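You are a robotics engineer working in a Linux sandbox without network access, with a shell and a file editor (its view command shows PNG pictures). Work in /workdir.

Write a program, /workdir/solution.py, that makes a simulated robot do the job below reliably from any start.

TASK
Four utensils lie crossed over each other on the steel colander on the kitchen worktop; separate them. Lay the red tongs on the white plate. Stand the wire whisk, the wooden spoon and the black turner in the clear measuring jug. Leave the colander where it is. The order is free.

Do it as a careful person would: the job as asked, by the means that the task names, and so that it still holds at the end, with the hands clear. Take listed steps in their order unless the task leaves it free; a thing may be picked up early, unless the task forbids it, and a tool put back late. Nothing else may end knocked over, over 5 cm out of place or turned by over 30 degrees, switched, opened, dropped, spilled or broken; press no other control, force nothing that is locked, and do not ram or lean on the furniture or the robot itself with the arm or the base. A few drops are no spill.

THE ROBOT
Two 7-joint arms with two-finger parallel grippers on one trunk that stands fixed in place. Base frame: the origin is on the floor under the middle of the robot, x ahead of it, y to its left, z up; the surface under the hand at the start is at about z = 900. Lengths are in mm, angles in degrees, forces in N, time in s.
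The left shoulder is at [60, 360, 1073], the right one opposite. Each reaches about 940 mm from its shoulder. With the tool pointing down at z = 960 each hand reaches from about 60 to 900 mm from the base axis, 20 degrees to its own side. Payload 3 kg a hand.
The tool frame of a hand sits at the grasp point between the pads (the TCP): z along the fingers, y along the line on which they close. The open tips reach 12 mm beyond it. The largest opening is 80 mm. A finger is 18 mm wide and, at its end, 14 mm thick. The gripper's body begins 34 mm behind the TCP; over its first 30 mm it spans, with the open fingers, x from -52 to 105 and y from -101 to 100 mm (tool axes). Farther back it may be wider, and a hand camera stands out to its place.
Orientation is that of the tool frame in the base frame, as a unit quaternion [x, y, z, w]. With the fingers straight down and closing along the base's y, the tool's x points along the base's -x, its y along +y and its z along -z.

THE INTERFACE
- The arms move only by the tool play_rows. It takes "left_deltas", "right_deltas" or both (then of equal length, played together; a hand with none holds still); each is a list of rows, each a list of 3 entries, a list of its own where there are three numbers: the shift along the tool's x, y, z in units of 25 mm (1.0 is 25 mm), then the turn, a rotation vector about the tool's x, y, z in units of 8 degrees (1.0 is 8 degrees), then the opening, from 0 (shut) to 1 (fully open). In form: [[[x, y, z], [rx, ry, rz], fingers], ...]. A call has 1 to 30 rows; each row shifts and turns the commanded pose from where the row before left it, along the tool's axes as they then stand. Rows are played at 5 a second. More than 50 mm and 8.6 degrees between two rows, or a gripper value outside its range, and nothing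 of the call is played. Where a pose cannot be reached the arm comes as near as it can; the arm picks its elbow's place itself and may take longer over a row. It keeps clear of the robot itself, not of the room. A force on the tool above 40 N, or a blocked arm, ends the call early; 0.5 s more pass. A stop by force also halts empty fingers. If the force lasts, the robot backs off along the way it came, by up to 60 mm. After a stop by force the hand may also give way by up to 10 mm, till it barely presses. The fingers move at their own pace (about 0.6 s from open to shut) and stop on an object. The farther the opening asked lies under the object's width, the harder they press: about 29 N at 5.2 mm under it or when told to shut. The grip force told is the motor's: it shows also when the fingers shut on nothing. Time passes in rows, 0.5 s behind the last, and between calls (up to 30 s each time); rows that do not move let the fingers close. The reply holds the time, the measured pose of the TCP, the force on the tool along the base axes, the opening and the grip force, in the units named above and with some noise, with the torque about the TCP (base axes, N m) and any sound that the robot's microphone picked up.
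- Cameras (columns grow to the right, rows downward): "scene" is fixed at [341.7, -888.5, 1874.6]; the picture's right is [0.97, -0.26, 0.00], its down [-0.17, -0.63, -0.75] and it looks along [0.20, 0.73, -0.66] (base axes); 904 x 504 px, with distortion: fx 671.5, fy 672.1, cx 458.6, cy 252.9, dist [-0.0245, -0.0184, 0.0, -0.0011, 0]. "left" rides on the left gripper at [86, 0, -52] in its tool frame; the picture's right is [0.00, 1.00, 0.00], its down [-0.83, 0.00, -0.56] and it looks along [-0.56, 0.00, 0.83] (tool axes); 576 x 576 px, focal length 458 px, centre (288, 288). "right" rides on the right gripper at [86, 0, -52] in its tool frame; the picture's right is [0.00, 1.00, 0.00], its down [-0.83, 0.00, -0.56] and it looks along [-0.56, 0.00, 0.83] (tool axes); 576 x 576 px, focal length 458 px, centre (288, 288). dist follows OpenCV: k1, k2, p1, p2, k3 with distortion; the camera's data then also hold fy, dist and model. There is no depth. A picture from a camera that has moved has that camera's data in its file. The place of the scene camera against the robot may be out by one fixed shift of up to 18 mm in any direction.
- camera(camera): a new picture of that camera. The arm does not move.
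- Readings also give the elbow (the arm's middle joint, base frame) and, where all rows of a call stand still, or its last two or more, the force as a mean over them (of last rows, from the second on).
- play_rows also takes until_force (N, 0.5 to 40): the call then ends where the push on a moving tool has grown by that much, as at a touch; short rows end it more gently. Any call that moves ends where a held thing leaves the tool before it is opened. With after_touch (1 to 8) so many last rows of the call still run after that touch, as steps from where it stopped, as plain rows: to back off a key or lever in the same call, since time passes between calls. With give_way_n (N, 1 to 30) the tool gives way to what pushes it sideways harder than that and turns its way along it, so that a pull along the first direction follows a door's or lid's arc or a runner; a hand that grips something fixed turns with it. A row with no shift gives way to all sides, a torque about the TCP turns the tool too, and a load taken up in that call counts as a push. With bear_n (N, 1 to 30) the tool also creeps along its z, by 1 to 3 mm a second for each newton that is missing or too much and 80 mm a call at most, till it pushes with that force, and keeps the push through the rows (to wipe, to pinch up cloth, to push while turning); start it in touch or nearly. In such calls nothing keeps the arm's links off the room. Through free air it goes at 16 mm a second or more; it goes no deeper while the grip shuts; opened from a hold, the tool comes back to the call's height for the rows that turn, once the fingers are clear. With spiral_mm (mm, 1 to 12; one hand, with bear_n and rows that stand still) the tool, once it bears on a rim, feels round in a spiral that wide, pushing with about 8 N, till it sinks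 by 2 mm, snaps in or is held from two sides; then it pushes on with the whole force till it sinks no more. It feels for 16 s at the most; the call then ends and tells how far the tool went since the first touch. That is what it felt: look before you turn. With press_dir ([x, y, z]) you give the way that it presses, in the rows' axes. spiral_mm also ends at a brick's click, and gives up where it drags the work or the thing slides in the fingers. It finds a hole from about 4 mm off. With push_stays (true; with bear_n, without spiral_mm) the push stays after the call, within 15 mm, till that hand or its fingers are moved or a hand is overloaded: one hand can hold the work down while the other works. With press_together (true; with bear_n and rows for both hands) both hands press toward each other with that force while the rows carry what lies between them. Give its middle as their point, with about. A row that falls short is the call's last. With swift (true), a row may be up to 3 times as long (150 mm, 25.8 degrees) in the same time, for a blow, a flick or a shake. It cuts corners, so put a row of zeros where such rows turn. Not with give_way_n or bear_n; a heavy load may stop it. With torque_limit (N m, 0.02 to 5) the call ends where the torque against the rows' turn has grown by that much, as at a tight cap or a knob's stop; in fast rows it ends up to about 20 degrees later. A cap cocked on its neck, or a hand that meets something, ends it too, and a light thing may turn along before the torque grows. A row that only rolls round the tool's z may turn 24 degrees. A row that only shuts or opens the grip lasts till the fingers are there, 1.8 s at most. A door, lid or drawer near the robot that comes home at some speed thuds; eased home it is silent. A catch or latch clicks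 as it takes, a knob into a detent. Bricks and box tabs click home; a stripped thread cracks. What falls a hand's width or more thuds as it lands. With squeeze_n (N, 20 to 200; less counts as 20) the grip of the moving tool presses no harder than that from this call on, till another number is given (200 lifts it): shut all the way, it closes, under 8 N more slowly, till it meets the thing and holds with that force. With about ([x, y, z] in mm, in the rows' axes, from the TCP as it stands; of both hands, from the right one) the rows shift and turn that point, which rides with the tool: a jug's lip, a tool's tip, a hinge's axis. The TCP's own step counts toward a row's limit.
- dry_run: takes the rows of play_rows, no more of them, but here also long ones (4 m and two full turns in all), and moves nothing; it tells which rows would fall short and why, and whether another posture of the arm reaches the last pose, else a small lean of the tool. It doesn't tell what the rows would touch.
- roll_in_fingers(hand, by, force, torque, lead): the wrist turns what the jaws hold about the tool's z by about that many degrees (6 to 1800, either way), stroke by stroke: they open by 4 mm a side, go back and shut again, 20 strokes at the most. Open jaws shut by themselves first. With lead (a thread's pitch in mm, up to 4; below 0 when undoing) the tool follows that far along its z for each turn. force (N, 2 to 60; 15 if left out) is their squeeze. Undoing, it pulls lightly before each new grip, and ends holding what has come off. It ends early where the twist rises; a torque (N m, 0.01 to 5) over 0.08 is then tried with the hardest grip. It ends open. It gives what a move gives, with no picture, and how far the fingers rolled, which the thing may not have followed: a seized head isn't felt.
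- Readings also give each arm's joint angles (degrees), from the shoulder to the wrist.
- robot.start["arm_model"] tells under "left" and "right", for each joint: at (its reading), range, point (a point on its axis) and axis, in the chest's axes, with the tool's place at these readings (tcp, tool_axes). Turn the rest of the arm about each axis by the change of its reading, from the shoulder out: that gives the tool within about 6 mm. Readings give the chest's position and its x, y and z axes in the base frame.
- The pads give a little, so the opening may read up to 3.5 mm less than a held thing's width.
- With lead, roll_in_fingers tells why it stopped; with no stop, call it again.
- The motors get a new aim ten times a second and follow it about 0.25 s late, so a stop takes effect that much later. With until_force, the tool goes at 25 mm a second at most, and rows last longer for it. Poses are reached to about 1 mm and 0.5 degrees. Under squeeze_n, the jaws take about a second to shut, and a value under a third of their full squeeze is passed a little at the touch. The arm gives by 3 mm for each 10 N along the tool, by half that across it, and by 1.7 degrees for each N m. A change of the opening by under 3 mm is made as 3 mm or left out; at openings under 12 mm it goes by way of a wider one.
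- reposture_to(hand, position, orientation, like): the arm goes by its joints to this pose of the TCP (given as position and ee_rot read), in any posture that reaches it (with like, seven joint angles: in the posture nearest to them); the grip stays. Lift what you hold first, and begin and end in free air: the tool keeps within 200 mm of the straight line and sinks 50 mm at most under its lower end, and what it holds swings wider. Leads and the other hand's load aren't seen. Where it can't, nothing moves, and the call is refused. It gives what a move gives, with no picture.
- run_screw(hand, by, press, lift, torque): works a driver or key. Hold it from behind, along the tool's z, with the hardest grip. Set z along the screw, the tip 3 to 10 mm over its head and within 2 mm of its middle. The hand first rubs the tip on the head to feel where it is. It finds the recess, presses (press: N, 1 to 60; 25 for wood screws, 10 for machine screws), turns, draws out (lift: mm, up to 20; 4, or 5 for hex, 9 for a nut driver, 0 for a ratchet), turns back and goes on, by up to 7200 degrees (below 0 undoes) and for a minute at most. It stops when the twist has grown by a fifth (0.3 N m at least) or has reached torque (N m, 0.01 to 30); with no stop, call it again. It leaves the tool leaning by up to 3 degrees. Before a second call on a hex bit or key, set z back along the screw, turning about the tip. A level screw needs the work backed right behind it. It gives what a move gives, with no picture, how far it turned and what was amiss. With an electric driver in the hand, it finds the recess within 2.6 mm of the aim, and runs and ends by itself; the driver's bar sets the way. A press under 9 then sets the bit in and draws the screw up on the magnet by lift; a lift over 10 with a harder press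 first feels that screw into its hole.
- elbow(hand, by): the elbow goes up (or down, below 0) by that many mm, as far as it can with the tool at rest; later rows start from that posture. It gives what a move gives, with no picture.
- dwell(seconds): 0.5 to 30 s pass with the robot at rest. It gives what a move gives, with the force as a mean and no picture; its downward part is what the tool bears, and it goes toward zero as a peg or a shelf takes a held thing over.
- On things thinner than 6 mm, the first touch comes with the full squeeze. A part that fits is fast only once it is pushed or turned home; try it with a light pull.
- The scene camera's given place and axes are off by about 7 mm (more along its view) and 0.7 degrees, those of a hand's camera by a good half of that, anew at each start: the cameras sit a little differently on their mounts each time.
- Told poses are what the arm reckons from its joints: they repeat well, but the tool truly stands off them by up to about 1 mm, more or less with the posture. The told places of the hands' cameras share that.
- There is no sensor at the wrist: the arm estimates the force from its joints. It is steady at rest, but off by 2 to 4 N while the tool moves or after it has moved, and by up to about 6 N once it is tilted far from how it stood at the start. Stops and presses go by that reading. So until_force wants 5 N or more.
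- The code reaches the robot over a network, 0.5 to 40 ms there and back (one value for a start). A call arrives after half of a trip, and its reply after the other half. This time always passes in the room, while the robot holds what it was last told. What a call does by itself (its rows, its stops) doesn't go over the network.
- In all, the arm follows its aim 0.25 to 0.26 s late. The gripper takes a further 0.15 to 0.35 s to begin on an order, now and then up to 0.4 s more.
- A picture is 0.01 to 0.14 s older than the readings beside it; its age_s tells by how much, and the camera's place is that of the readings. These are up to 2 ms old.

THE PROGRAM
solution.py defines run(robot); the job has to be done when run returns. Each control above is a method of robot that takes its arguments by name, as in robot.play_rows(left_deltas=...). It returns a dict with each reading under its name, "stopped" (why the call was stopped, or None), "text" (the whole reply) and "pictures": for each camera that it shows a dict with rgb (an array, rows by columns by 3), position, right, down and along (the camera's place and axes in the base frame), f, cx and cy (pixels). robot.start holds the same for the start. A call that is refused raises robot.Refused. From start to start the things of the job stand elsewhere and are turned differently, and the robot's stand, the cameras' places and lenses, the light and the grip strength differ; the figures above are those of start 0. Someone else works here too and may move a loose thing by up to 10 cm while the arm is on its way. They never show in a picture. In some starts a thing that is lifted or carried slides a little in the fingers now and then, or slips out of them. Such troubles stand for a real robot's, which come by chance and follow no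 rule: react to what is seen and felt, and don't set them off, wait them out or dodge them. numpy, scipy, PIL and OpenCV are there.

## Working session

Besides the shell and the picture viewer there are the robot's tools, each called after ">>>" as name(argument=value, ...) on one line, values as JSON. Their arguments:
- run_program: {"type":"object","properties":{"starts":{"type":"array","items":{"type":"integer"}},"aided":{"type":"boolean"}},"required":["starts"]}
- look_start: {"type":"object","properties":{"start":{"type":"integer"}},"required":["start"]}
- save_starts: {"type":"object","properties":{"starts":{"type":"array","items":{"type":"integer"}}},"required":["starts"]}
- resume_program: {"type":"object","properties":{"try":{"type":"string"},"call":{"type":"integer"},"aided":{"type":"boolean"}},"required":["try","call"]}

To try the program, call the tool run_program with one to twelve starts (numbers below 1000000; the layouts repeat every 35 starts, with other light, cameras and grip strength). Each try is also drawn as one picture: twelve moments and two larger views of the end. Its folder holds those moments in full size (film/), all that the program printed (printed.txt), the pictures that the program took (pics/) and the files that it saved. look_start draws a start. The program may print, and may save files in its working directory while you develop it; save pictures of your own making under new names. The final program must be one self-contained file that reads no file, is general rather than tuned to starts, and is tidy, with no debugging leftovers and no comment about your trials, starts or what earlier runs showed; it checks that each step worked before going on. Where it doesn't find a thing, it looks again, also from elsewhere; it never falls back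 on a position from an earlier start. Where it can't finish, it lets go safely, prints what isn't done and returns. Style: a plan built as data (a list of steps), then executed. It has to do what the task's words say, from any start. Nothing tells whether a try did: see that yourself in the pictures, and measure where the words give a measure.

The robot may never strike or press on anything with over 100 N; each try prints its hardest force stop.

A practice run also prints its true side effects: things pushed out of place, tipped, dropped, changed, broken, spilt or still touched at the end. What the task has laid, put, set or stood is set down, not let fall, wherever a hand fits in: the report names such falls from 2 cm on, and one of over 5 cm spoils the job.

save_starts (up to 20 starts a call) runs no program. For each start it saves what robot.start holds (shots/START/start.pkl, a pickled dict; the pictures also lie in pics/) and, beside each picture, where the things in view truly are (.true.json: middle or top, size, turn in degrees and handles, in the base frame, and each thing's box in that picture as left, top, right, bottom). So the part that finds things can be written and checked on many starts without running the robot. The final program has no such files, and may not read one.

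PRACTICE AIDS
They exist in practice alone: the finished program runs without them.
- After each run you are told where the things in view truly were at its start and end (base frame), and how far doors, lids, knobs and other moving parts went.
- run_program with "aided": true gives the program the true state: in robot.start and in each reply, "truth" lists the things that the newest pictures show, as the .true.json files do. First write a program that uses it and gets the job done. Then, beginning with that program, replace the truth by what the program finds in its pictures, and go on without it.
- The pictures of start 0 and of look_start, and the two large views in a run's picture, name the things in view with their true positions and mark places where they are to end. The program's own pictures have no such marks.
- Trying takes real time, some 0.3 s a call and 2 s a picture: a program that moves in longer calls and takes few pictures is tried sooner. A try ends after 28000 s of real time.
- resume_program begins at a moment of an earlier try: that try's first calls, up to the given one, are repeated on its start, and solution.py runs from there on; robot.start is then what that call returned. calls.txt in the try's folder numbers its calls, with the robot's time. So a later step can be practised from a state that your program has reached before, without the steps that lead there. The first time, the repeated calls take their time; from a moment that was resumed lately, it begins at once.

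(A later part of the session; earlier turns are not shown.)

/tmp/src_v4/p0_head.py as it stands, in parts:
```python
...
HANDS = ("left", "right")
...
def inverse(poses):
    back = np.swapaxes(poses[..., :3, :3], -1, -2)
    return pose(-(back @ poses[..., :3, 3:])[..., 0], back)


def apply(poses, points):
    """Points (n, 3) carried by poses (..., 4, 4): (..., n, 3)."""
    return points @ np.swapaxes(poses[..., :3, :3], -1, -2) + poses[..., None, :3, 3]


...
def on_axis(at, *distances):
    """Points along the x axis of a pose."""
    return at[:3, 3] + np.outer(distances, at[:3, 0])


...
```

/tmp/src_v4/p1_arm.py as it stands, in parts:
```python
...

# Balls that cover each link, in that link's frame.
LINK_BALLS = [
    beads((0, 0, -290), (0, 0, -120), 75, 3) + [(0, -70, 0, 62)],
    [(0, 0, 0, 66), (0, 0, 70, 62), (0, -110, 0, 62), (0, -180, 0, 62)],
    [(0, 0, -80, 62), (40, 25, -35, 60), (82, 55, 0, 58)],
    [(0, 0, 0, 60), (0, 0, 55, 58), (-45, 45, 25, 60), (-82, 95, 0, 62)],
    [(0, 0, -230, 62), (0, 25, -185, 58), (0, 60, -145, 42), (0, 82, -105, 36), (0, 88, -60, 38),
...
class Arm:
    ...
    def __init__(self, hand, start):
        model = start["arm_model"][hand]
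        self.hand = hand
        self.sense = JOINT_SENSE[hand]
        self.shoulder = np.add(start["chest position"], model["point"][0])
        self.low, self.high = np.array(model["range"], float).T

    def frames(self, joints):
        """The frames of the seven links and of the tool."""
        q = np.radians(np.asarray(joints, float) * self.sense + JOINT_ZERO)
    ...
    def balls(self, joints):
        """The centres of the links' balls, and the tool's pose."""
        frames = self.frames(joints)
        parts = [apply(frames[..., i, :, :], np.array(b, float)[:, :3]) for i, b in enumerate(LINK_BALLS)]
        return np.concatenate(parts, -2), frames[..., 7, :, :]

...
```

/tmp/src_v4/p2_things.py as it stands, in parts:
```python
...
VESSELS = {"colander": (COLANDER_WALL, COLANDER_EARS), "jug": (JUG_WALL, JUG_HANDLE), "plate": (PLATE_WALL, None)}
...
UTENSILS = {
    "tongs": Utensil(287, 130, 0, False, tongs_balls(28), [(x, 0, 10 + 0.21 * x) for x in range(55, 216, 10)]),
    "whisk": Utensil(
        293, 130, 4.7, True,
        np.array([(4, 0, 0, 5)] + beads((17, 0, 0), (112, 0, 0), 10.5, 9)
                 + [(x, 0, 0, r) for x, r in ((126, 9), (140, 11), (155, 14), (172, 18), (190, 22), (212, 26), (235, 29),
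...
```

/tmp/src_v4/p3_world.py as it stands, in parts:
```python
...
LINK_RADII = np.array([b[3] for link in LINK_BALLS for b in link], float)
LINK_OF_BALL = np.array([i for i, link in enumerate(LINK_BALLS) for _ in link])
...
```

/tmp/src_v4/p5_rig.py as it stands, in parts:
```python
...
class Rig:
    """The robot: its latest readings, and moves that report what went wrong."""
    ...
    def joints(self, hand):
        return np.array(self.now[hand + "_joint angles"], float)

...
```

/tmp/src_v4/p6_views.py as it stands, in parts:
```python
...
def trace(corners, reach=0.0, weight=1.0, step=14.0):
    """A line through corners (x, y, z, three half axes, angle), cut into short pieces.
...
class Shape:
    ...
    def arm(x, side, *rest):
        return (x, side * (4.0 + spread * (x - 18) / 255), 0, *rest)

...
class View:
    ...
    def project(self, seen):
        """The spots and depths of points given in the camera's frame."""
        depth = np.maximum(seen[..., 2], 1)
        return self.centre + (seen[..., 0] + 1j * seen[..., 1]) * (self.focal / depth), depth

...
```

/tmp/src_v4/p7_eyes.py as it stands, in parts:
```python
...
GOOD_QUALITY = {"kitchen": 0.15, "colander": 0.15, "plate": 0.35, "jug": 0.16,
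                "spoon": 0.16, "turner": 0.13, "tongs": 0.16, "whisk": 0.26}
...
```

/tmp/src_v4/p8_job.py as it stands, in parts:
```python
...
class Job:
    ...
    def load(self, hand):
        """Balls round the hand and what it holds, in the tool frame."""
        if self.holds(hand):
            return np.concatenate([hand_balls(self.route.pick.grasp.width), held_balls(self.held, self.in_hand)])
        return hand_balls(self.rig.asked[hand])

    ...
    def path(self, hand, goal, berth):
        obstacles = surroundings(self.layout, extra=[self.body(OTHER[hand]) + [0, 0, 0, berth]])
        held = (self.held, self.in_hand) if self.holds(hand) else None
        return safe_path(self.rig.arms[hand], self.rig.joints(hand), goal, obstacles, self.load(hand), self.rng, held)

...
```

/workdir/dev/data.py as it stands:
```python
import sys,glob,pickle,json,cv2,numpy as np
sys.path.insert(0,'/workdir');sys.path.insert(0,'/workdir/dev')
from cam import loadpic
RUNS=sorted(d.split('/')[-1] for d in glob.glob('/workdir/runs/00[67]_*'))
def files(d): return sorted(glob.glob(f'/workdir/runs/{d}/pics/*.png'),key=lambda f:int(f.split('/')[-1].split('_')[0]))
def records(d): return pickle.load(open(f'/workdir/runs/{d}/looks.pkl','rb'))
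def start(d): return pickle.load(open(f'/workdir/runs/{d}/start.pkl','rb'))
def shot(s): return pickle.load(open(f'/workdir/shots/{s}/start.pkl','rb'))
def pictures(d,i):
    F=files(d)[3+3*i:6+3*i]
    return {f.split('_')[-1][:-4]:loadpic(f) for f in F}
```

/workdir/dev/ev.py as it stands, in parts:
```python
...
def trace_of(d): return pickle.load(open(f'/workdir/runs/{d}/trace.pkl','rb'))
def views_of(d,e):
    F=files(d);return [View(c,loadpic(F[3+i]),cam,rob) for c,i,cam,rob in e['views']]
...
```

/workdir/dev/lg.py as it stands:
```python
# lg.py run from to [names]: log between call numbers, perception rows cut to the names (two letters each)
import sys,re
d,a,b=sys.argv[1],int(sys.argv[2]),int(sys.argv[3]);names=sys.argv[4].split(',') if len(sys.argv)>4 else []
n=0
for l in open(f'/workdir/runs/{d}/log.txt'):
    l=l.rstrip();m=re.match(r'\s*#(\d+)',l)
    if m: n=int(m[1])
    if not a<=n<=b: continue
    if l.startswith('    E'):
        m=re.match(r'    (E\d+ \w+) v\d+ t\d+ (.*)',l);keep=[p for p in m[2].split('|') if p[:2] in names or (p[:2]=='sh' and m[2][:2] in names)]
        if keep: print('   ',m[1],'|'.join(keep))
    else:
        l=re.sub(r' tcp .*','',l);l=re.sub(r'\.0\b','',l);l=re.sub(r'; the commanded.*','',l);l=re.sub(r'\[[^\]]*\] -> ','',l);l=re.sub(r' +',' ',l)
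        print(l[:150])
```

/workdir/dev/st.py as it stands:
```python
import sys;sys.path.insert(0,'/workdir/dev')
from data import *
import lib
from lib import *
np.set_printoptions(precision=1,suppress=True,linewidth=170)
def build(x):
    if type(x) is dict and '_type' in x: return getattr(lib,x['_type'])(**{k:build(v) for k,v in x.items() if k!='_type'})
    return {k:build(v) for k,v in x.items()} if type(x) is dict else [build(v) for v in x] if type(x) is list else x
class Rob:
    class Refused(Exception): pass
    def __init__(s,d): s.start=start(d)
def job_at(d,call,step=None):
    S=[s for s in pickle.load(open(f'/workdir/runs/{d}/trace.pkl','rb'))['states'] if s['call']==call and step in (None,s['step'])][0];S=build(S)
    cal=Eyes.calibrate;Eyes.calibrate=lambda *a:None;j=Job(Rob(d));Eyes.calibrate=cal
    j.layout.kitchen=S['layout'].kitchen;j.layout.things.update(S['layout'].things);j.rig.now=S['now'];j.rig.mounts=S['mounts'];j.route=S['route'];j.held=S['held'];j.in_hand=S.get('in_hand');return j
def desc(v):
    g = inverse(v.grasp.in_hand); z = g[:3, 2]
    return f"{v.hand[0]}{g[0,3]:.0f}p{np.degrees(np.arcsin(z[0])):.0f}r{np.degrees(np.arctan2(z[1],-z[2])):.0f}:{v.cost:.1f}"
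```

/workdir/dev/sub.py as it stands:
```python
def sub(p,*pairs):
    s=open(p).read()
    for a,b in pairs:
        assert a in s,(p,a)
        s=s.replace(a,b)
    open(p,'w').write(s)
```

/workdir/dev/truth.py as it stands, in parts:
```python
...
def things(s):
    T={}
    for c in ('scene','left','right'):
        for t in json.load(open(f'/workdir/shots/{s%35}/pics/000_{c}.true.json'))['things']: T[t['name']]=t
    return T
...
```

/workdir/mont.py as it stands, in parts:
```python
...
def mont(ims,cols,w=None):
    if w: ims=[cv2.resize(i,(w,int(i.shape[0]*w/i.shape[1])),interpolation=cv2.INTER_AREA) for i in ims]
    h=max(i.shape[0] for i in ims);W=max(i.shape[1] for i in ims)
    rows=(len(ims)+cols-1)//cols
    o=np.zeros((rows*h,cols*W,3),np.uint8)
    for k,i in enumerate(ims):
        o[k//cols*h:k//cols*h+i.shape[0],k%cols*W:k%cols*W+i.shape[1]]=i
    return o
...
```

```bash
cd /workdir && export OMP_NUM_THREADS=1 OPENBLAS_NUM_THREADS=1 && cat > /tmp/a4.py <<'E'
import sys,time;sys.path.insert(0,'/workdir/dev')
from st import *
from ev import views_of,trace_of,mont
d='012_start12';T=trace_of(d);j=job_at(d,295,'take');arm=j.rig.arms['left']
links,tool=arm.balls(j.rig.joints('left'));B=np.column_stack([links,LINK_RADII])
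print(B[LINK_OF_BALL>=4].round())
for n in ('whisk','turner'): print(n,on_axis(j.layout.things[n],0,UTENSILS[n].length))
ims=[]
for i in (55,56):
    for v in views_of(d,T['events'][i])[-3:]:
        if v.name=='left': continue
        im=v.rgb[...,::-1].copy();s,dp=v.project(apply(inverse(v.camera),B[:,:3]))
        for a,b,r in zip(s,dp,B[:,3]):
            if b>100 and i==55: cv2.circle(im,(int(a.real),int(a.imag)),int(v.focal*r/b),(0,255,0),1)
        ims.append(cv2.resize(im if v.name!='scene' else im[:,200:704],(640,640)))
cv2.imwrite('/workdir/v/ov.png',mont(ims,2))
E
python3 /tmp/a4.py
```

```text
[[ 483.  165. 1233.   62.]
 [ 534.  157. 1229.   58.]
 [ 587.  157. 1233.   42.]
 [ 632.  150. 1230.   36.]
 [ 671.  132. 1215.   38.]
 [ 712.   98. 1186.   54.]
 [ 685.   75. 1161.   54.]
 [ 661.   53. 1139.   54.]
 [ 678.   18. 1162.   54.]
 [ 672.  -18. 1203.   52.]
 [ 708.  -18. 1164.   52.]
 [ 753.  -19. 1117.   50.]
 [ 754.  -74. 1116.   34.]
 [ 754.   36. 1114.   34.]]
whisk [[ 534.9  -37.7  912.2]
 [ 622.2 -136.9 1173.7]]
turner [[ 553.1   -8.6  910.1]
 [ 654.6 -182.3 1167.9]]
```

View /workdir/v/ov.png

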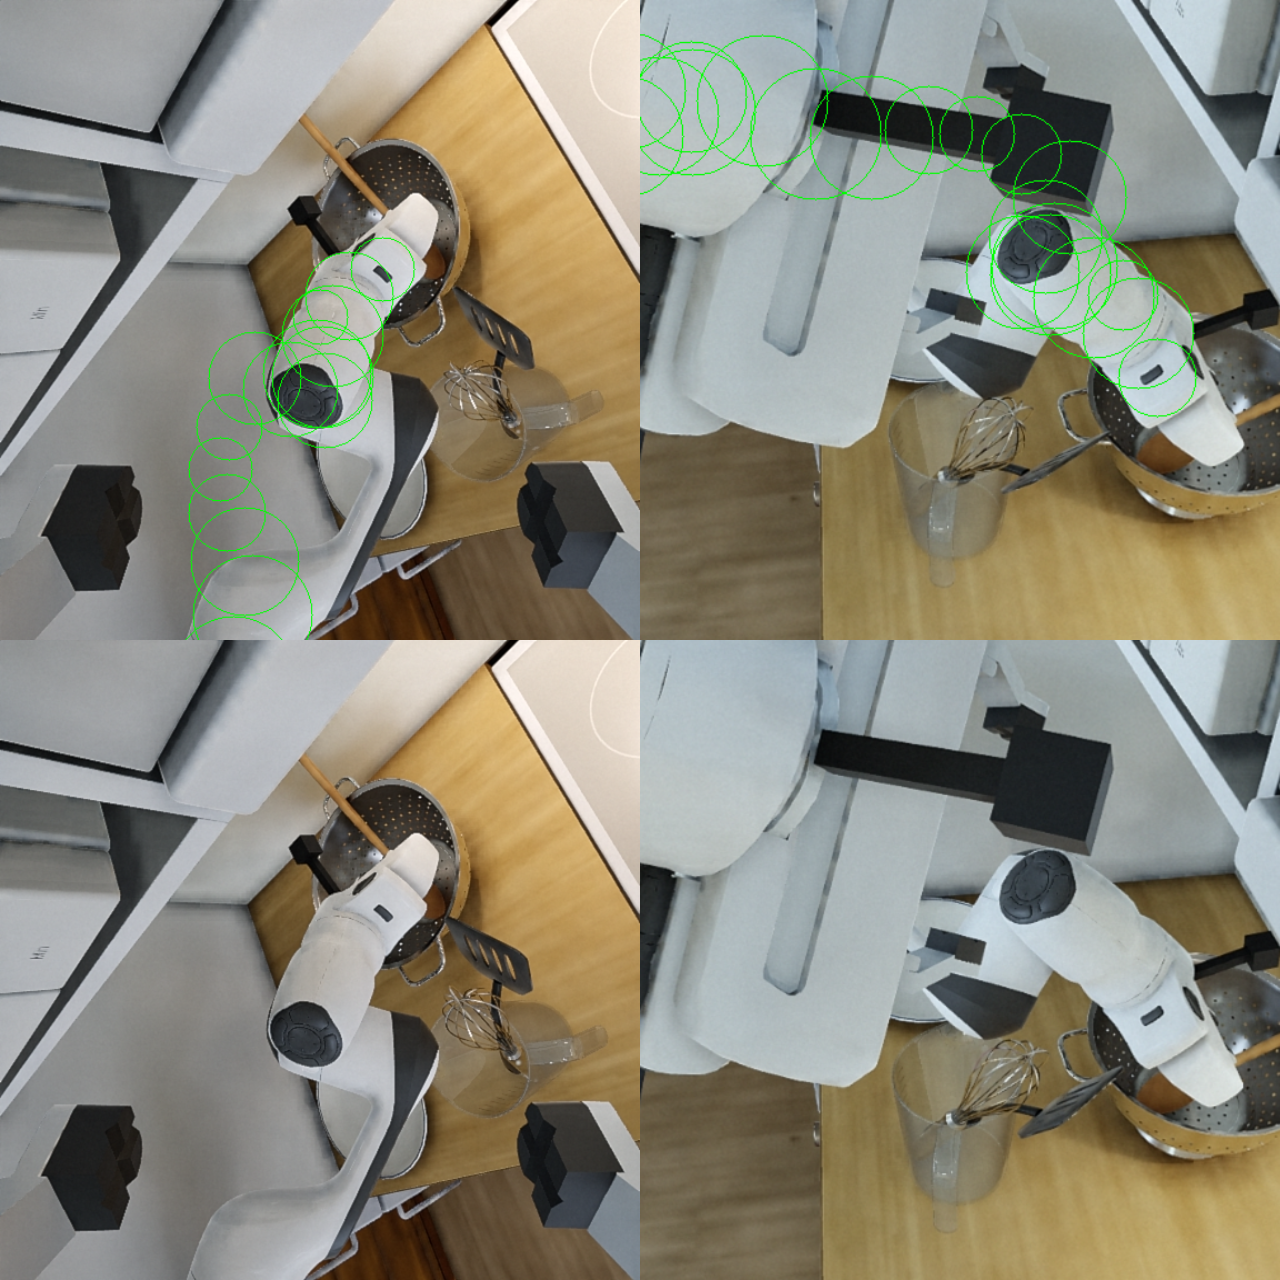

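```bash
cd /workdir && export OMP_NUM_THREADS=1 OPENBLAS_NUM_THREADS=1 && cat > dev/linkov.py <<'E'
import sys,time;sys.path.insert(0,'/workdir/dev')
from st import *
from ev import views_of,trace_of,mont
COL=[(255,255,0),(255,0,0),(0,160,255),(255,0,255),(0,255,0),(0,0,255),(0,255,255)]
ims=[]
for a in sys.argv[1:]:
    d,i,c=a.split(':');e=trace_of(d)['events'][int(i)];rig=Rig(Rob(d));rig.now=e['now']
    v=[v for v in views_of(d,e)[-3:] if v.name==c][-1];im=v.rgb[...,::-1].copy()
    for h in HANDS:
        if h==c: continue
        links,tool=rig.arms[h].balls(rig.joints(h));s,dp=v.project(apply(inverse(v.camera),links))
        for a,b,r,k in zip(s,dp,LINK_RADII,LINK_OF_BALL):
            if b>100: cv2.circle(im,(int(a.real),int(a.imag)),int(v.focal*r/b),COL[k],1)
    ims.append(im if c=='scene' else np.pad(cv2.resize(im,(504,504)),((0,0),(0,400),(0,0))))
cv2.imwrite('/workdir/v/ov.png',mont(ims,2))
E
python3 dev/linkov.py 012_start12:55:scene 012_start12:17:scene 012_start12:21:scene 012_start12:30:scene 012_start12:4:scene 012_start12:40:scene
```

```text
(no output)
```

View /workdir/v/ov.png

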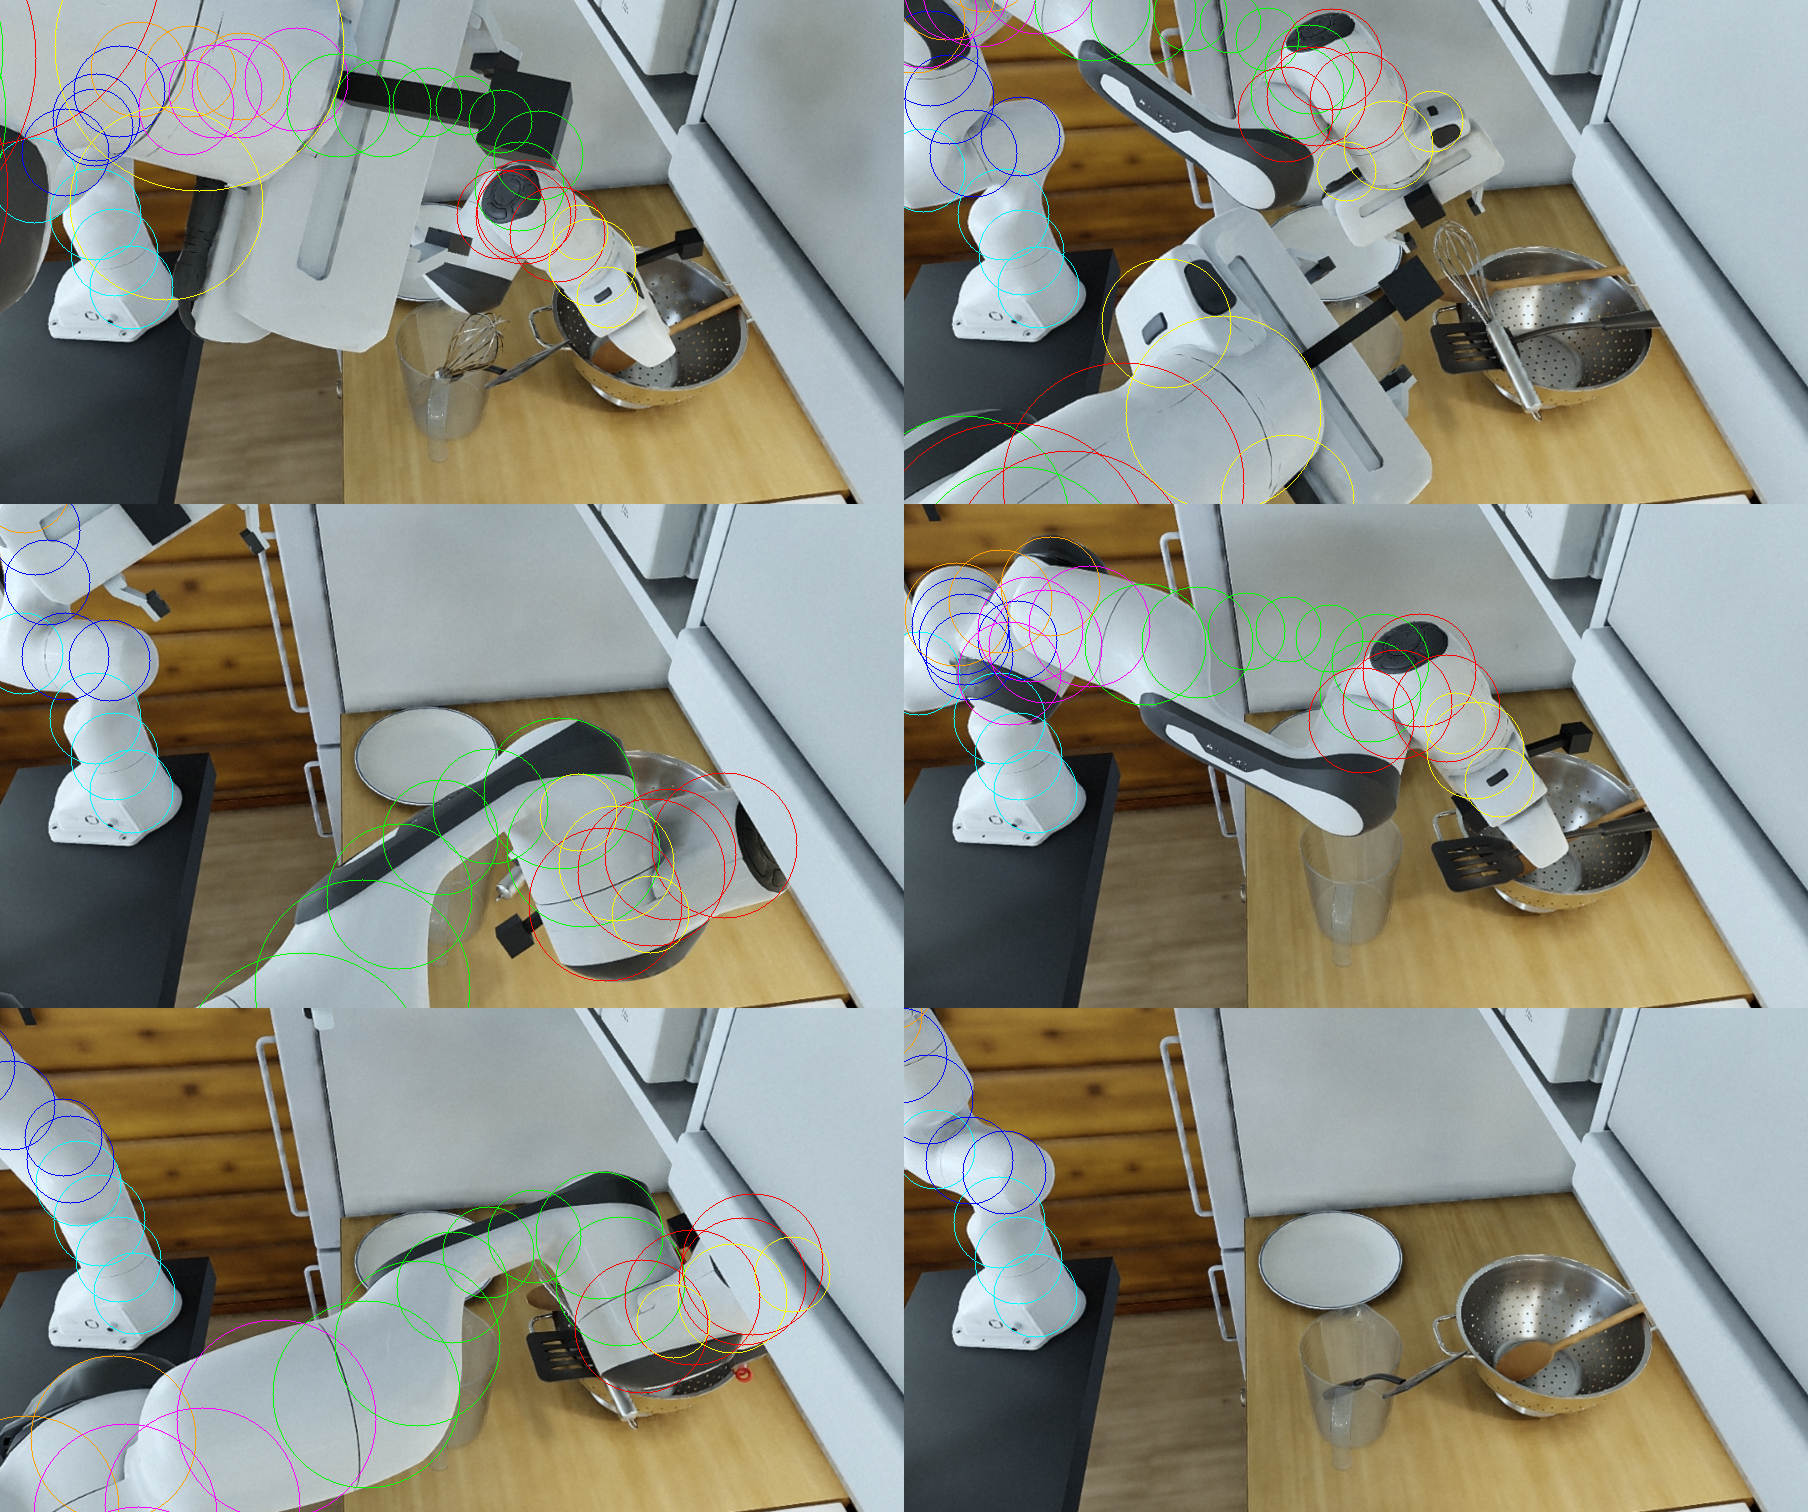

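```bash
cd /workdir && export OMP_NUM_THREADS=1 OPENBLAS_NUM_THREADS=1 && cat dev/sub.py && python3 - <<'E'
import sys;sys.path.insert(0,'dev')
from sub import sub
sub('src/p1_arm.py',
("# Balls that cover each link, in that link's frame.","# Balls that cover each link of the right arm, in that link's frame.  The left arm is its mirror image."),
("""        self.low, self.high = np.array(model["range"], float).T
""","""        self.low, self.high = np.array(model["range"], float).T
        side = -1 if hand == "left" else 1
        self.centres = [np.array(link)[:, :3] * ((1, 1, side) if i % 2 else (1, side, 1)) for i, link in enumerate(LINK_BALLS)]
"""),
("""        parts = [apply(frames[..., i, :, :], np.array(b, float)[:, :3]) for i, b in enumerate(LINK_BALLS)]
""","""        parts = [apply(frames[..., i, :, :], centres) for i, centres in enumerate(self.centres)]
"""))
E
python3 build.py dev/spy.py; python3 dev/linkov.py 012_start12:55:right 012_start12:17:scene 012_start12:21:scene 012_start12:30:scene 012_start12:30:right 012_start12:17:right
```

```text
def sub(p,*pairs):
    s=open(p).read()
    for a,b in pairs:
        assert a in s,(p,a)
        s=s.replace(a,b)
    open(p,'w').write(s)
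```

View /workdir/v/ov.png

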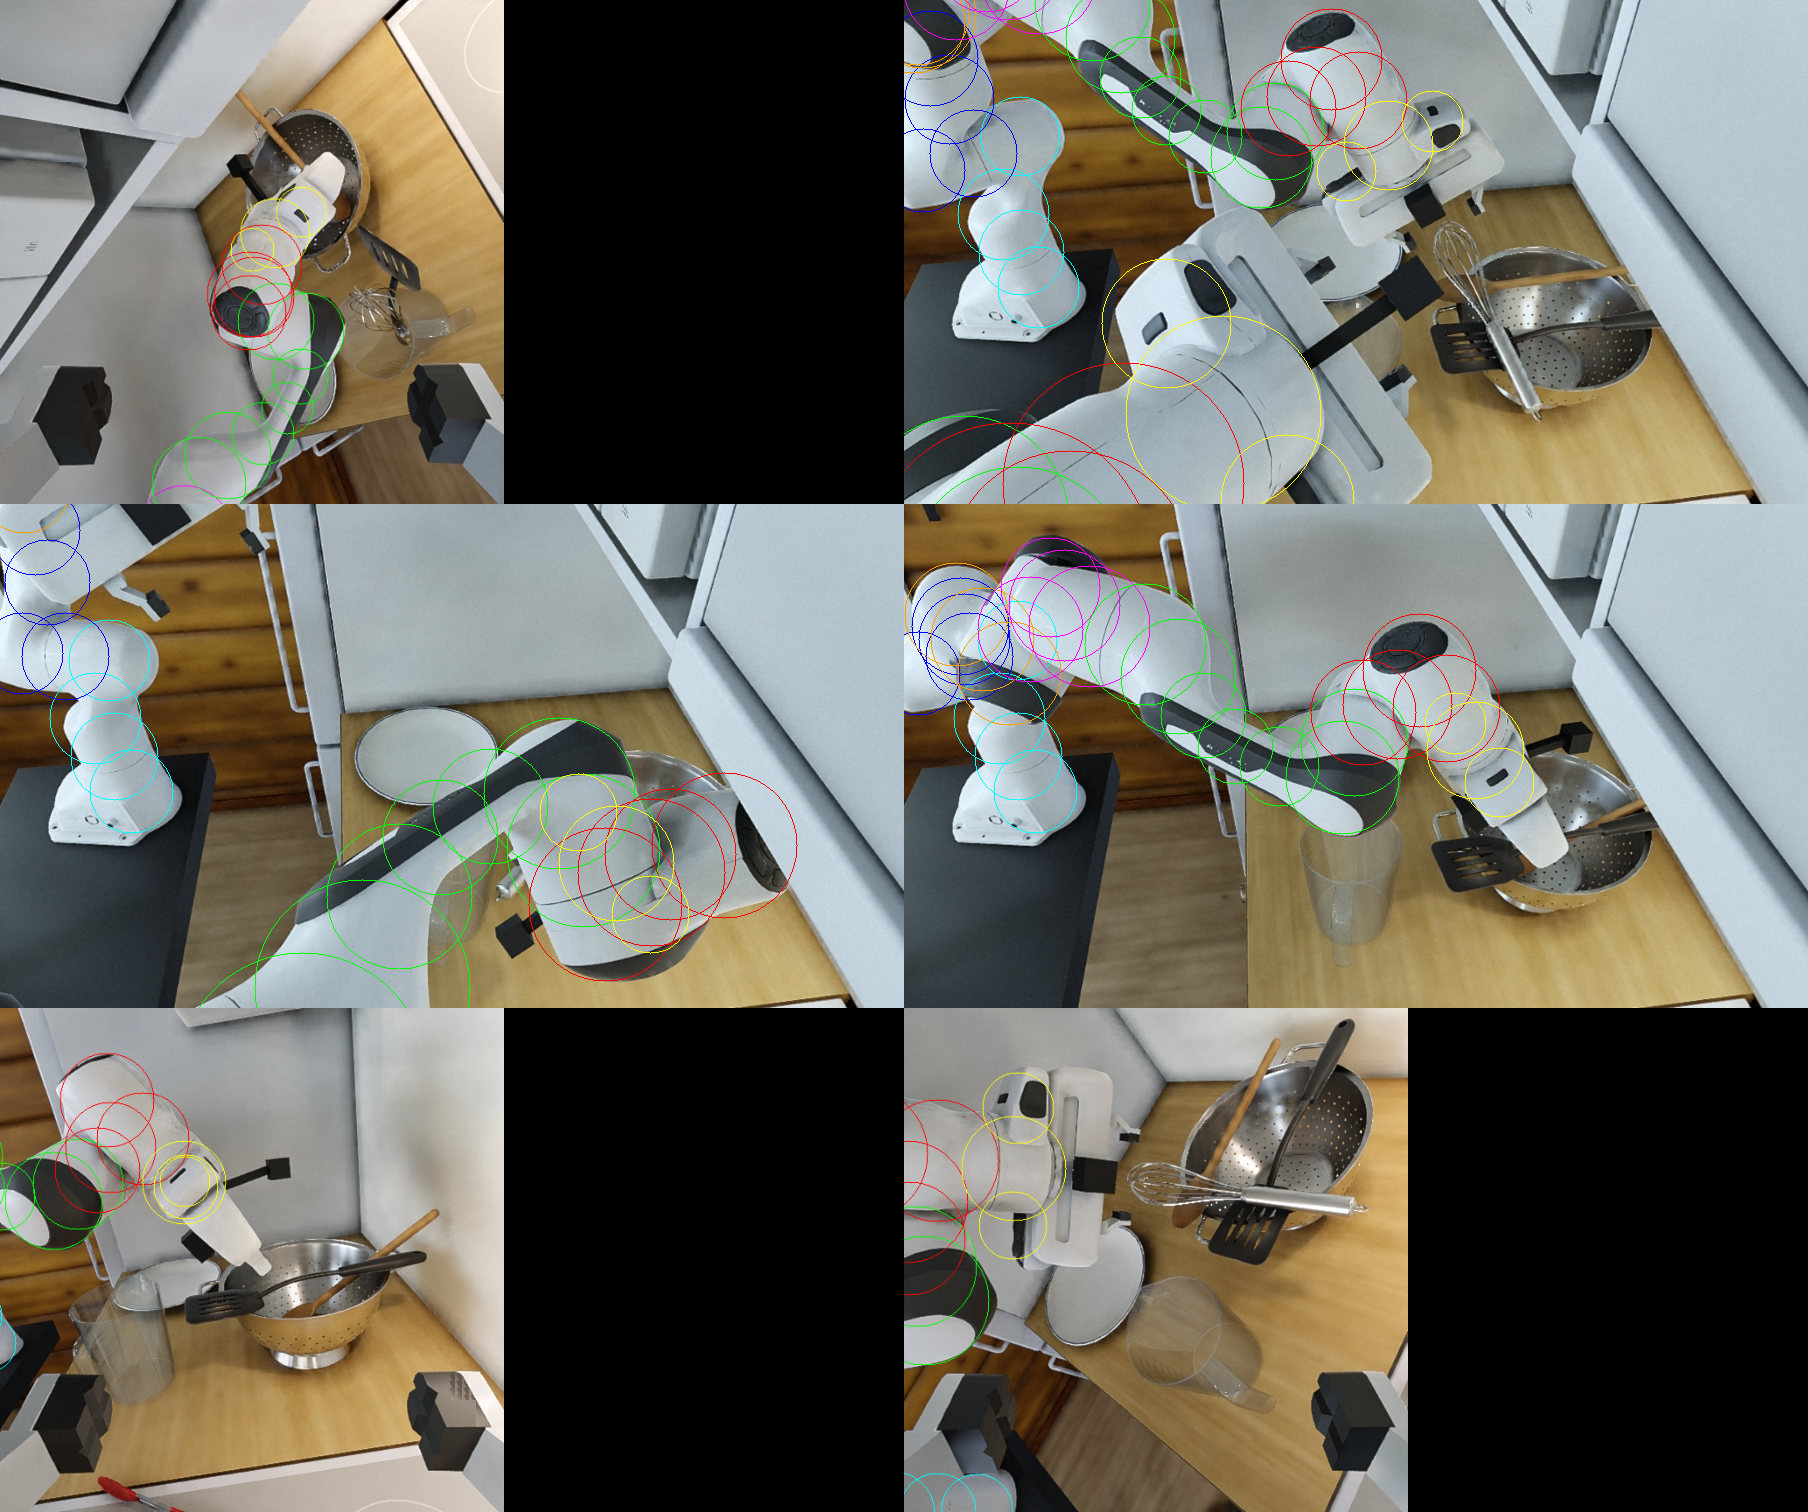

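```bash
cd /workdir && export OMP_NUM_THREADS=1 OPENBLAS_NUM_THREADS=1 && head -30 dev/data.py; echo; head -40 dev/truth.py; ls -t /tmp/*.py | head -20; cat /tmp/tug2.py | head -50; cat > /tmp/a5.py <<'E'
import sys,time,re;sys.path.insert(0,'/workdir/dev')
from st import *
def er(n,a,t):
    if n in VESSELS: return np.linalg.norm((a-t)[:3,3])
    return np.linalg.norm(on_axis(a,20,130)-on_axis(t,20,130),axis=1).max()
for f in sorted(glob.glob('/workdir/runs/01[0-9]*/trace.pkl')):
    d=f.split('/')[-2];T=pickle.load(open(f,'rb'))
    for i,e in enumerate(T['events']):
        if e['method']!='follow_all': continue
        for n,F in e['found'].items():
            if len(F)>=3 and n in e['truth'] or (n in VESSELS and len(F)>=2 and F[1][1]>F[0][1]*1.15+.4*GOOD_QUALITY[n] and min(F[1][3],F[1][1]/(F[1][2]+.5))>GOOD_QUALITY[n]):
                t=e['truth'][n];g=GOOD_QUALITY[n]
                print(d[:3],d[9:],i,n[:2],f'old e{er(n,e["before"][n],t):.0f} new e{er(n,e["est"][n],t):.0f}',' | '.join(f'e{er(n,a,t):.0f} s{s/g:.1f} sh{sh:.1f} q{q/g:.1f} c{min(q,s/(sh+.5))/g:.1f}' for a,s,sh,q in F))
E
python3 /tmp/a5.py
```

```text
import sys,glob,pickle,json,cv2,numpy as np
sys.path.insert(0,'/workdir');sys.path.insert(0,'/workdir/dev')
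from cam import loadpic
RUNS=sorted(d.split('/')[-1] for d in glob.glob('/workdir/runs/00[67]_*'))
def files(d): return sorted(glob.glob(f'/workdir/runs/{d}/pics/*.png'),key=lambda f:int(f.split('/')[-1].split('_')[0]))
def records(d): return pickle.load(open(f'/workdir/runs/{d}/looks.pkl','rb'))
def start(d): return pickle.load(open(f'/workdir/runs/{d}/start.pkl','rb'))
def shot(s): return pickle.load(open(f'/workdir/shots/{s}/start.pkl','rb'))
def pictures(d,i):
    F=files(d)[3+3*i:6+3*i]
    return {f.split('_')[-1][:-4]:loadpic(f) for f in F}

import json,pickle,numpy as np
NAMES={'tongs':'tongs','whisk':'whisk','wooden spoon':'spoon','turner':'turner'}
def things(s):
    T={}
    for c in ('scene','left','right'):
        for t in json.load(open(f'/workdir/shots/{s%35}/pics/000_{c}.true.json'))['things']: T[t['name']]=t
    return T
OFF={1:(150,-100),13:(150,-100),28:(100,-100),31:(100,-100),32:(100,-50)}
def true_kitchen(s,pose,turn):
    T=things(s);s%=35
    if s==18: 
        R=turn('z',45);return pose(np.array([591,642,0])+R@[1030-722,382-136,0],R)
    if s in OFF: return pose((1030+OFF[s][0],382+OFF[s][1],0))
    for n,r in {'microwave door':(722,136),'hood light switch':(725,-280),'microwave power dial':(694,-89),'microwave timer dial':(694,-89)}.items():
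        if n in T: return pose((1030+T[n]['centre'][0]-r[0],382+T[n]['centre'][1]-r[1],0))
def true_utensil(t,pose,turn):
    n=NAMES[t['name']];c=np.array(t['centre']);h=np.array(t['handles'][0])
    if n=='tongs':
        R=turn('ZY',t['yaw'],1.5);return pose(h-R[:,0]*129,R)
    x=c-h+[0,0,{'whisk':0,'spoon':-1,'turner':1}[n]];x/=np.linalg.norm(x)
    if n=='whisk' and abs(x[2])<0.5: x=turn('ZY',t['yaw'],-np.degrees(np.arcsin(x[2])))[:,0]
    y=np.cross([0,0,1],x);y/=np.linalg.norm(y);R=np.column_stack([x,y,np.cross(x,y)])
    return pose(h-x*{'whisk':65,'spoon':90,'turner':58}[n],R)
def fill(L,T,pose,turn):
    if 'colander' in T: L.things['colander']=pose(T['colander']['centre'][:2]+[0],turn('z',T['colander']['yaw']))
    if 'measuring jug' in T:
        R=turn('z',T['measuring jug']['yaw']);L.things['jug']=pose(np.array(T['measuring jug']['centre'][:2]+[0])-15*R[:,0],R)
    if 'dinner plate' in T: L.things['plate']=pose(T['dinner plate']['centre'][:2]+[0])
    for k,n in NAMES.items():
        if k in T: L.things[n]=true_utensil(T[k],pose,turn)
    return L
/tmp/a4.py
/tmp/a3.py
/tmp/a2.py
/tmp/a1.py
/tmp/piv2.py
/tmp/ih2.py
/tmp/ih1.py
/tmp/libx.py
/tmp/tug2.py
/tmp/tug1.py
/tmp/t_give.py
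/tmp/e3.py
/tmp/t_bed.py
/tmp/e2.py
/tmp/e1.py
/tmp/ratio.py
/tmp/d1.py
/tmp/piv.py
/tmp/k.py
/tmp/e4.py
import sys,time;sys.path.insert(0,'/workdir/dev');sys.path.insert(0,'/tmp')
src=open('/workdir/lib.py').read().replace("np.abs(q - ends[side]).max(1) < 25","np.abs(q - ends[side]).max(1) < 35").replace("((175, 37),","((135, 14), (145, 19), (155, 24), (165, 30), (175, 37),")
open('/tmp/libx.py','w').write(src)
import libx;sys.modules['lib']=libx
from tug1 import *
for s in (29,30):
    L=lay(s);arms={h:Arm(h,shot(s)) for h in HANDS};del L.things['tongs'];W=L.things['whisk']
    for gone in ((),('turner',),('spoon',),('turner','spoon')):
      row=[]
      for pulls in ((0,0),(35,0),(0,25),(0,45),(35,25),(35,45)):
            M=Layout(L.kitchen,dict(L.things))
            sh=[-k*L.things[n][:3,0] for n,k in zip(('spoon','turner'),pulls)]
            for n,v in zip(('spoon','turner'),sh): M.things[n]=shifted(L.things[n],v)
            for n in gone: del M.things[n]
            a,b=on_axis(W,212,76)+sh;x=unit(a-b);M.things['whisk']=realigned(W,pose(a-212*x,np.column_stack([x,x,x])))
            V=sorted([v for h in HANDS for v in pick_options(arms[h],'whisk',M.things['whisk'],surroundings(M,('whisk',)),10)],key=lambda v:v.cost)
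            row.append(f"{pulls}:"+(desc(V[0]) if V else '-'))
      print(s,gone,*row)
010 1 19 ju old e22 new e0 e1 s1.4 sh1.1 q1.2 c0.8 | e0 s2.0 sh1.1 q1.2 c1.2
011 4 6 co old e34 new e4 e23 s-0.2 sh1.3 q0.1 c-0.1 | e4 s2.7 sh1.3 q1.9 c1.5
011 4 6 sp old e61 new e2 e45 s-0.3 sh1.5 q-0.0 c-0.2 | e2 s5.5 sh1.4 q3.8 c2.9 | e237 s4.1 sh1.2 q3.5 c2.5
011 4 6 tu old e74 new e3 e59 s1.1 sh1.5 q1.5 c0.5 | e3 s5.1 sh1.5 q3.4 c2.6 | e288 s2.7 sh1.5 q1.5 c1.3
011 4 6 to old e48 new e9 e27 s1.5 sh1.7 q1.1 c0.7 | e9 s6.0 sh1.8 q3.1 c2.6 | e304 s1.1 sh1.8 q0.5 c0.5
011 4 7 sp old e36 new e1 e37 s-1.4 sh1.0 q-1.2 c-1.2 | e1 s2.6 sh0.9 q2.5 c1.8 | e258 s1.6 sh1.0 q1.2 c1.1
011 4 7 tu old e31 new e2 e30 s-1.3 sh1.1 q-1.1 c-1.1 | e2 s3.8 sh0.9 q3.8 c2.7 | e280 s1.8 sh1.0 q1.7 c1.2
011 4 38 tu old e41 new e3 e29 s-3.4 sh1.8 q-2.0 c-2.0 | e3 s8.7 sh2.0 q4.3 c3.5 | e273 s1.8 sh2.0 q1.0 c0.7
011 4 47 sp old e50 new e5 e51 s-0.8 sh1.4 q-0.6 c-0.6 | e5 s2.6 sh1.0 q2.9 c1.8 | e265 s2.7 sh1.0 q2.4 c1.8
011 6 28 sp old e49 new e11 e46 s-0.1 sh1.4 q0.4 c-0.1 | e4 s4.5 sh1.5 q3.4 c2.3 | e257 s3.4 sh1.5 q2.1 c1.7
011 6 37 tu old e44 new e3 e48 s-0.8 sh1.2 q-0.2 c-0.5 | e3 s5.9 sh1.4 q3.6 c3.1 | e277 s1.9 sh1.6 q1.5 c0.9
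012 1 3 sp old e401 new e386 e390 s1.0 sh0.9 q1.1 c0.7 | e386 s1.7 sh0.8 q1.9 c1.3 | e275 s1.6 sh0.8 q1.4 c1.2
012 1 11 sp old e392 new e392 e394 s1.6 sh1.2 q1.5 c0.9 | e392 s2.7 sh1.4 q1.7 c1.4 | e317 s1.8 sh1.3 q1.4 c1.0
012 1 31 sp old e57 new e2 e47 s-1.6 sh0.8 q-1.3 c-1.3 | e2 s3.1 sh1.2 q2.1 c1.8 | e259 s2.3 sh1.4 q1.4 c1.2
012 1 31 tu old e44 new e14 e49 s-0.8 sh0.2 q-0.3 c-1.1 | e14 s1.8 sh0.5 q3.3 c1.8 | e285 s1.0 sh0.5 q1.8 c1.0
012 1 32 to old e9 new e23 e9 s0.1 sh0.3 q0.4 c0.1 | e23 s0.9 sh0.3 q1.1 c1.1 | e322 s0.3 sh0.3 q0.2 c0.2
012 11 23 to old e8 new e70 e8 s0.1 sh0.3 q1.5 c0.2 | e70 s0.8 sh0.3 q2.0 c1.1 | e346 s0.7 sh0.4 q0.6 c0.6
012 11 25 to old e70 new e19 e68 s-0.1 sh0.8 q-0.8 c-0.8 | e19 s1.6 sh0.7 q2.9 c1.3 | e299 s0.4 sh0.7 q0.7 c0.4
012 11 28 sp old e42 new e1 e40 s1.1 sh1.4 q1.0 c0.5 | e1 s6.4 sh1.8 q3.4 c2.7 | e260 s4.9 sh1.9 q2.5 c2.0
012 11 37 tu old e42 new e3 e17 s-0.6 sh1.5 q-0.2 c-0.3 | e3 s5.3 sh1.5 q3.4 c2.6 | e272 s2.2 sh1.6 q1.3 c1.0
012 11 38 wh old e13 new e13 e12 s1.2 sh1.1 q1.3 c0.8 | e18 s1.8 sh1.3 q1.3 c1.0 | e264 s1.4 sh1.8 q0.9 c0.6
012 12 17 to old e8 new e20 e11 s0.7 sh0.3 q1.6 c0.8 | e21 s1.4 sh0.4 q2.4 c1.6 | e268 s0.6 sh0.5 q1.1 c0.6
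012 12 39 wh old e82 new e7 e78 s0.6 sh0.8 q1.0 c0.5 | e7 s1.6 sh0.9 q1.7 c1.2 | e226 s0.6 sh0.8 q1.6 c0.4
012 12 53 wh old e54 new e9 e35 s1.9 sh1.9 q1.0 c0.8 | e9 s2.9 sh1.9 q1.4 c1.2 | e256 s1.5 sh1.9 q0.8 c0.6
012 14 49 sp old e53 new e14 e56 s-1.5 sh1.1 q-1.2 c-1.2 | e14 s4.2 sh1.4 q3.4 c2.2 | e173 s3.9 sh1.2 q3.6 c2.3
012 14 51 sp old e6 new e188 e19 s0.2 sh0.6 q1.0 c0.2 | e94 s1.9 sh1.4 q1.3 c1.0 | e188 s2.0 sh1.0 q1.4 c1.4
012 14 58 tu old e45 new e1 e35 s-1.1 sh1.4 q-0.5 c-0.6 | e1 s6.3 sh1.6 q3.8 c3.0 | e270 s1.9 sh1.5 q1.7 c1.0
012 15 30 sp old e46 new e2 e33 s0.1 sh1.4 q0.7 c0.1 | e2 s6.2 sh1.6 q4.2 c3.0 | e260 s5.0 sh1.6 q3.1 c2.3
012 15 39 tu old e49 new e1 e52 s-3.4 sh1.0 q-3.3 c-3.3 | e1 s5.5 sh1.0 q5.2 c3.7 | e272 s2.0 sh1.0 q2.3 c1.3
012 16 28 sp old e35 new e2 e35 s-1.8 sh1.3 q-0.5 c-1.0 | e2 s5.7 sh1.6 q3.7 c2.7 | e258 s4.4 sh1.8 q2.7 c1.9
012 16 37 tu old e46 new e2 e28 s-3.2 sh2.0 q-1.8 c-1.8 | e2 s5.6 sh2.0 q2.9 c2.3 | e264 s3.1 sh1.7 q1.9 c1.4
012 7 25 wh old e66 new e11 e71 s0.1 sh1.9 q-0.0 c-0.0 | e11 s1.9 sh1.4 q1.0 c1.0 | e264 s1.6 sh1.3 q1.2 c0.9
012 7 34 sp old e39 new e2 e43 s-0.1 sh1.6 q-0.0 c-0.0 | e2 s4.8 sh1.9 q2.6 c2.0 | e258 s3.3 sh1.8 q1.6 c1.5
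012 7 43 tu old e34 new e4 e23 s0.9 sh1.3 q0.4 c0.4 | e4 s4.1 sh1.4 q2.6 c2.2 | e269 s0.9 sh1.2 q1.2 c0.5
```

```bash
cd /workdir && export OMP_NUM_THREADS=1 OPENBLAS_NUM_THREADS=1 && python3 dev/lg.py 012_start1 0 95 sp | cut -c1-170; python3 dev/ev.py 500 012_start1:2:spoon
```

```text
#0 t0 survey
    E1 upd sp e420,178 q16/3.4>-28/1.3>12/1.9>18/1.9>11/2.0>9/2.0
    E2 adj sp e419,179 m6 q
#13 t18 choose_route tongs
 route r155p20r10:0.3 plate 1.2 cpu 5
#13 t18 approach tongs
    E3 fol sp e409,167 m108 q18/0.9>30/0.8>22/0.8
#28 t67 take tongs
 #31 t76 play_rows moved tongs [767, -85, 1049] z [1018, 1080] yaw -98
 #31 t76 play_rows moved jug [770, -283, 972] z [900, 1045] yaw -168
 #31 t76 play_rows moved spoon [806, -139, 1032] z [1021, 1043] yaw 0
 #32 t78 inhand tongs [-34. 12. -13. -2. 2. -1.] w 11.6
    E5 fol sp e416,160 m13 q28/0.9
 width 11.6 of 42.55
#36 t79 put tongs
    E7 fol sp e416,160 q32/0.7
    E9 fol sp e416,160 q32/0.5
 #50 t102 play_rows moved tongs [743, 154, 936] z [917, 955] yaw -30
    E10 fol sp e416,160 q31/0.5
#54 t103 inspect tongs
    E11 fol sp e412,147 m77 q24/1.2>27/1.4>22/1.3
#58 t108 choose_route whisk
 route r190p0r40:0.8 jug 2 cpu 11
#58 t108 approach whisk
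    E12 fol sp e412,147 q15/0.4>19/0.5
#65 t128 take whisk
 #67 STOPPED stopped in row 2 (right hand): the force on the tool changed by as much as was asked
 #67 t135 play_rows moved whisk [898, -83, 1044] z [975, 1112] yaw -78
 #67 t135 play_rows moved spoon [809, -139, 1032] z [1021, 1043] yaw 0
 TROUBLE the right arm was stopped: stopped in row 2 (right hand): the force on the tool changed by as much as was asked
 width 67.6 of 44
 #69 t138 play_rows moved spoon [806, -139, 1032] z [1021, 1043] yaw 0
#69 t138 survey
    E14 upd sp e2,3 m411 q13/1.2>24/1.4>18/1.4>40/3.0>23/3.5
    E15 adj sp e2,2 q
#82 t150 choose_route whisk
 route r230p0r30:4.2 jug 1.8 cpu 11
#82 t150 approach whisk
    E16 fol sp e2,3 q69/1.3
#91 t187 take whisk
 #95 t198 inhand whisk [-161. -6. 56. -84. 3. 32.] w 54.3
```

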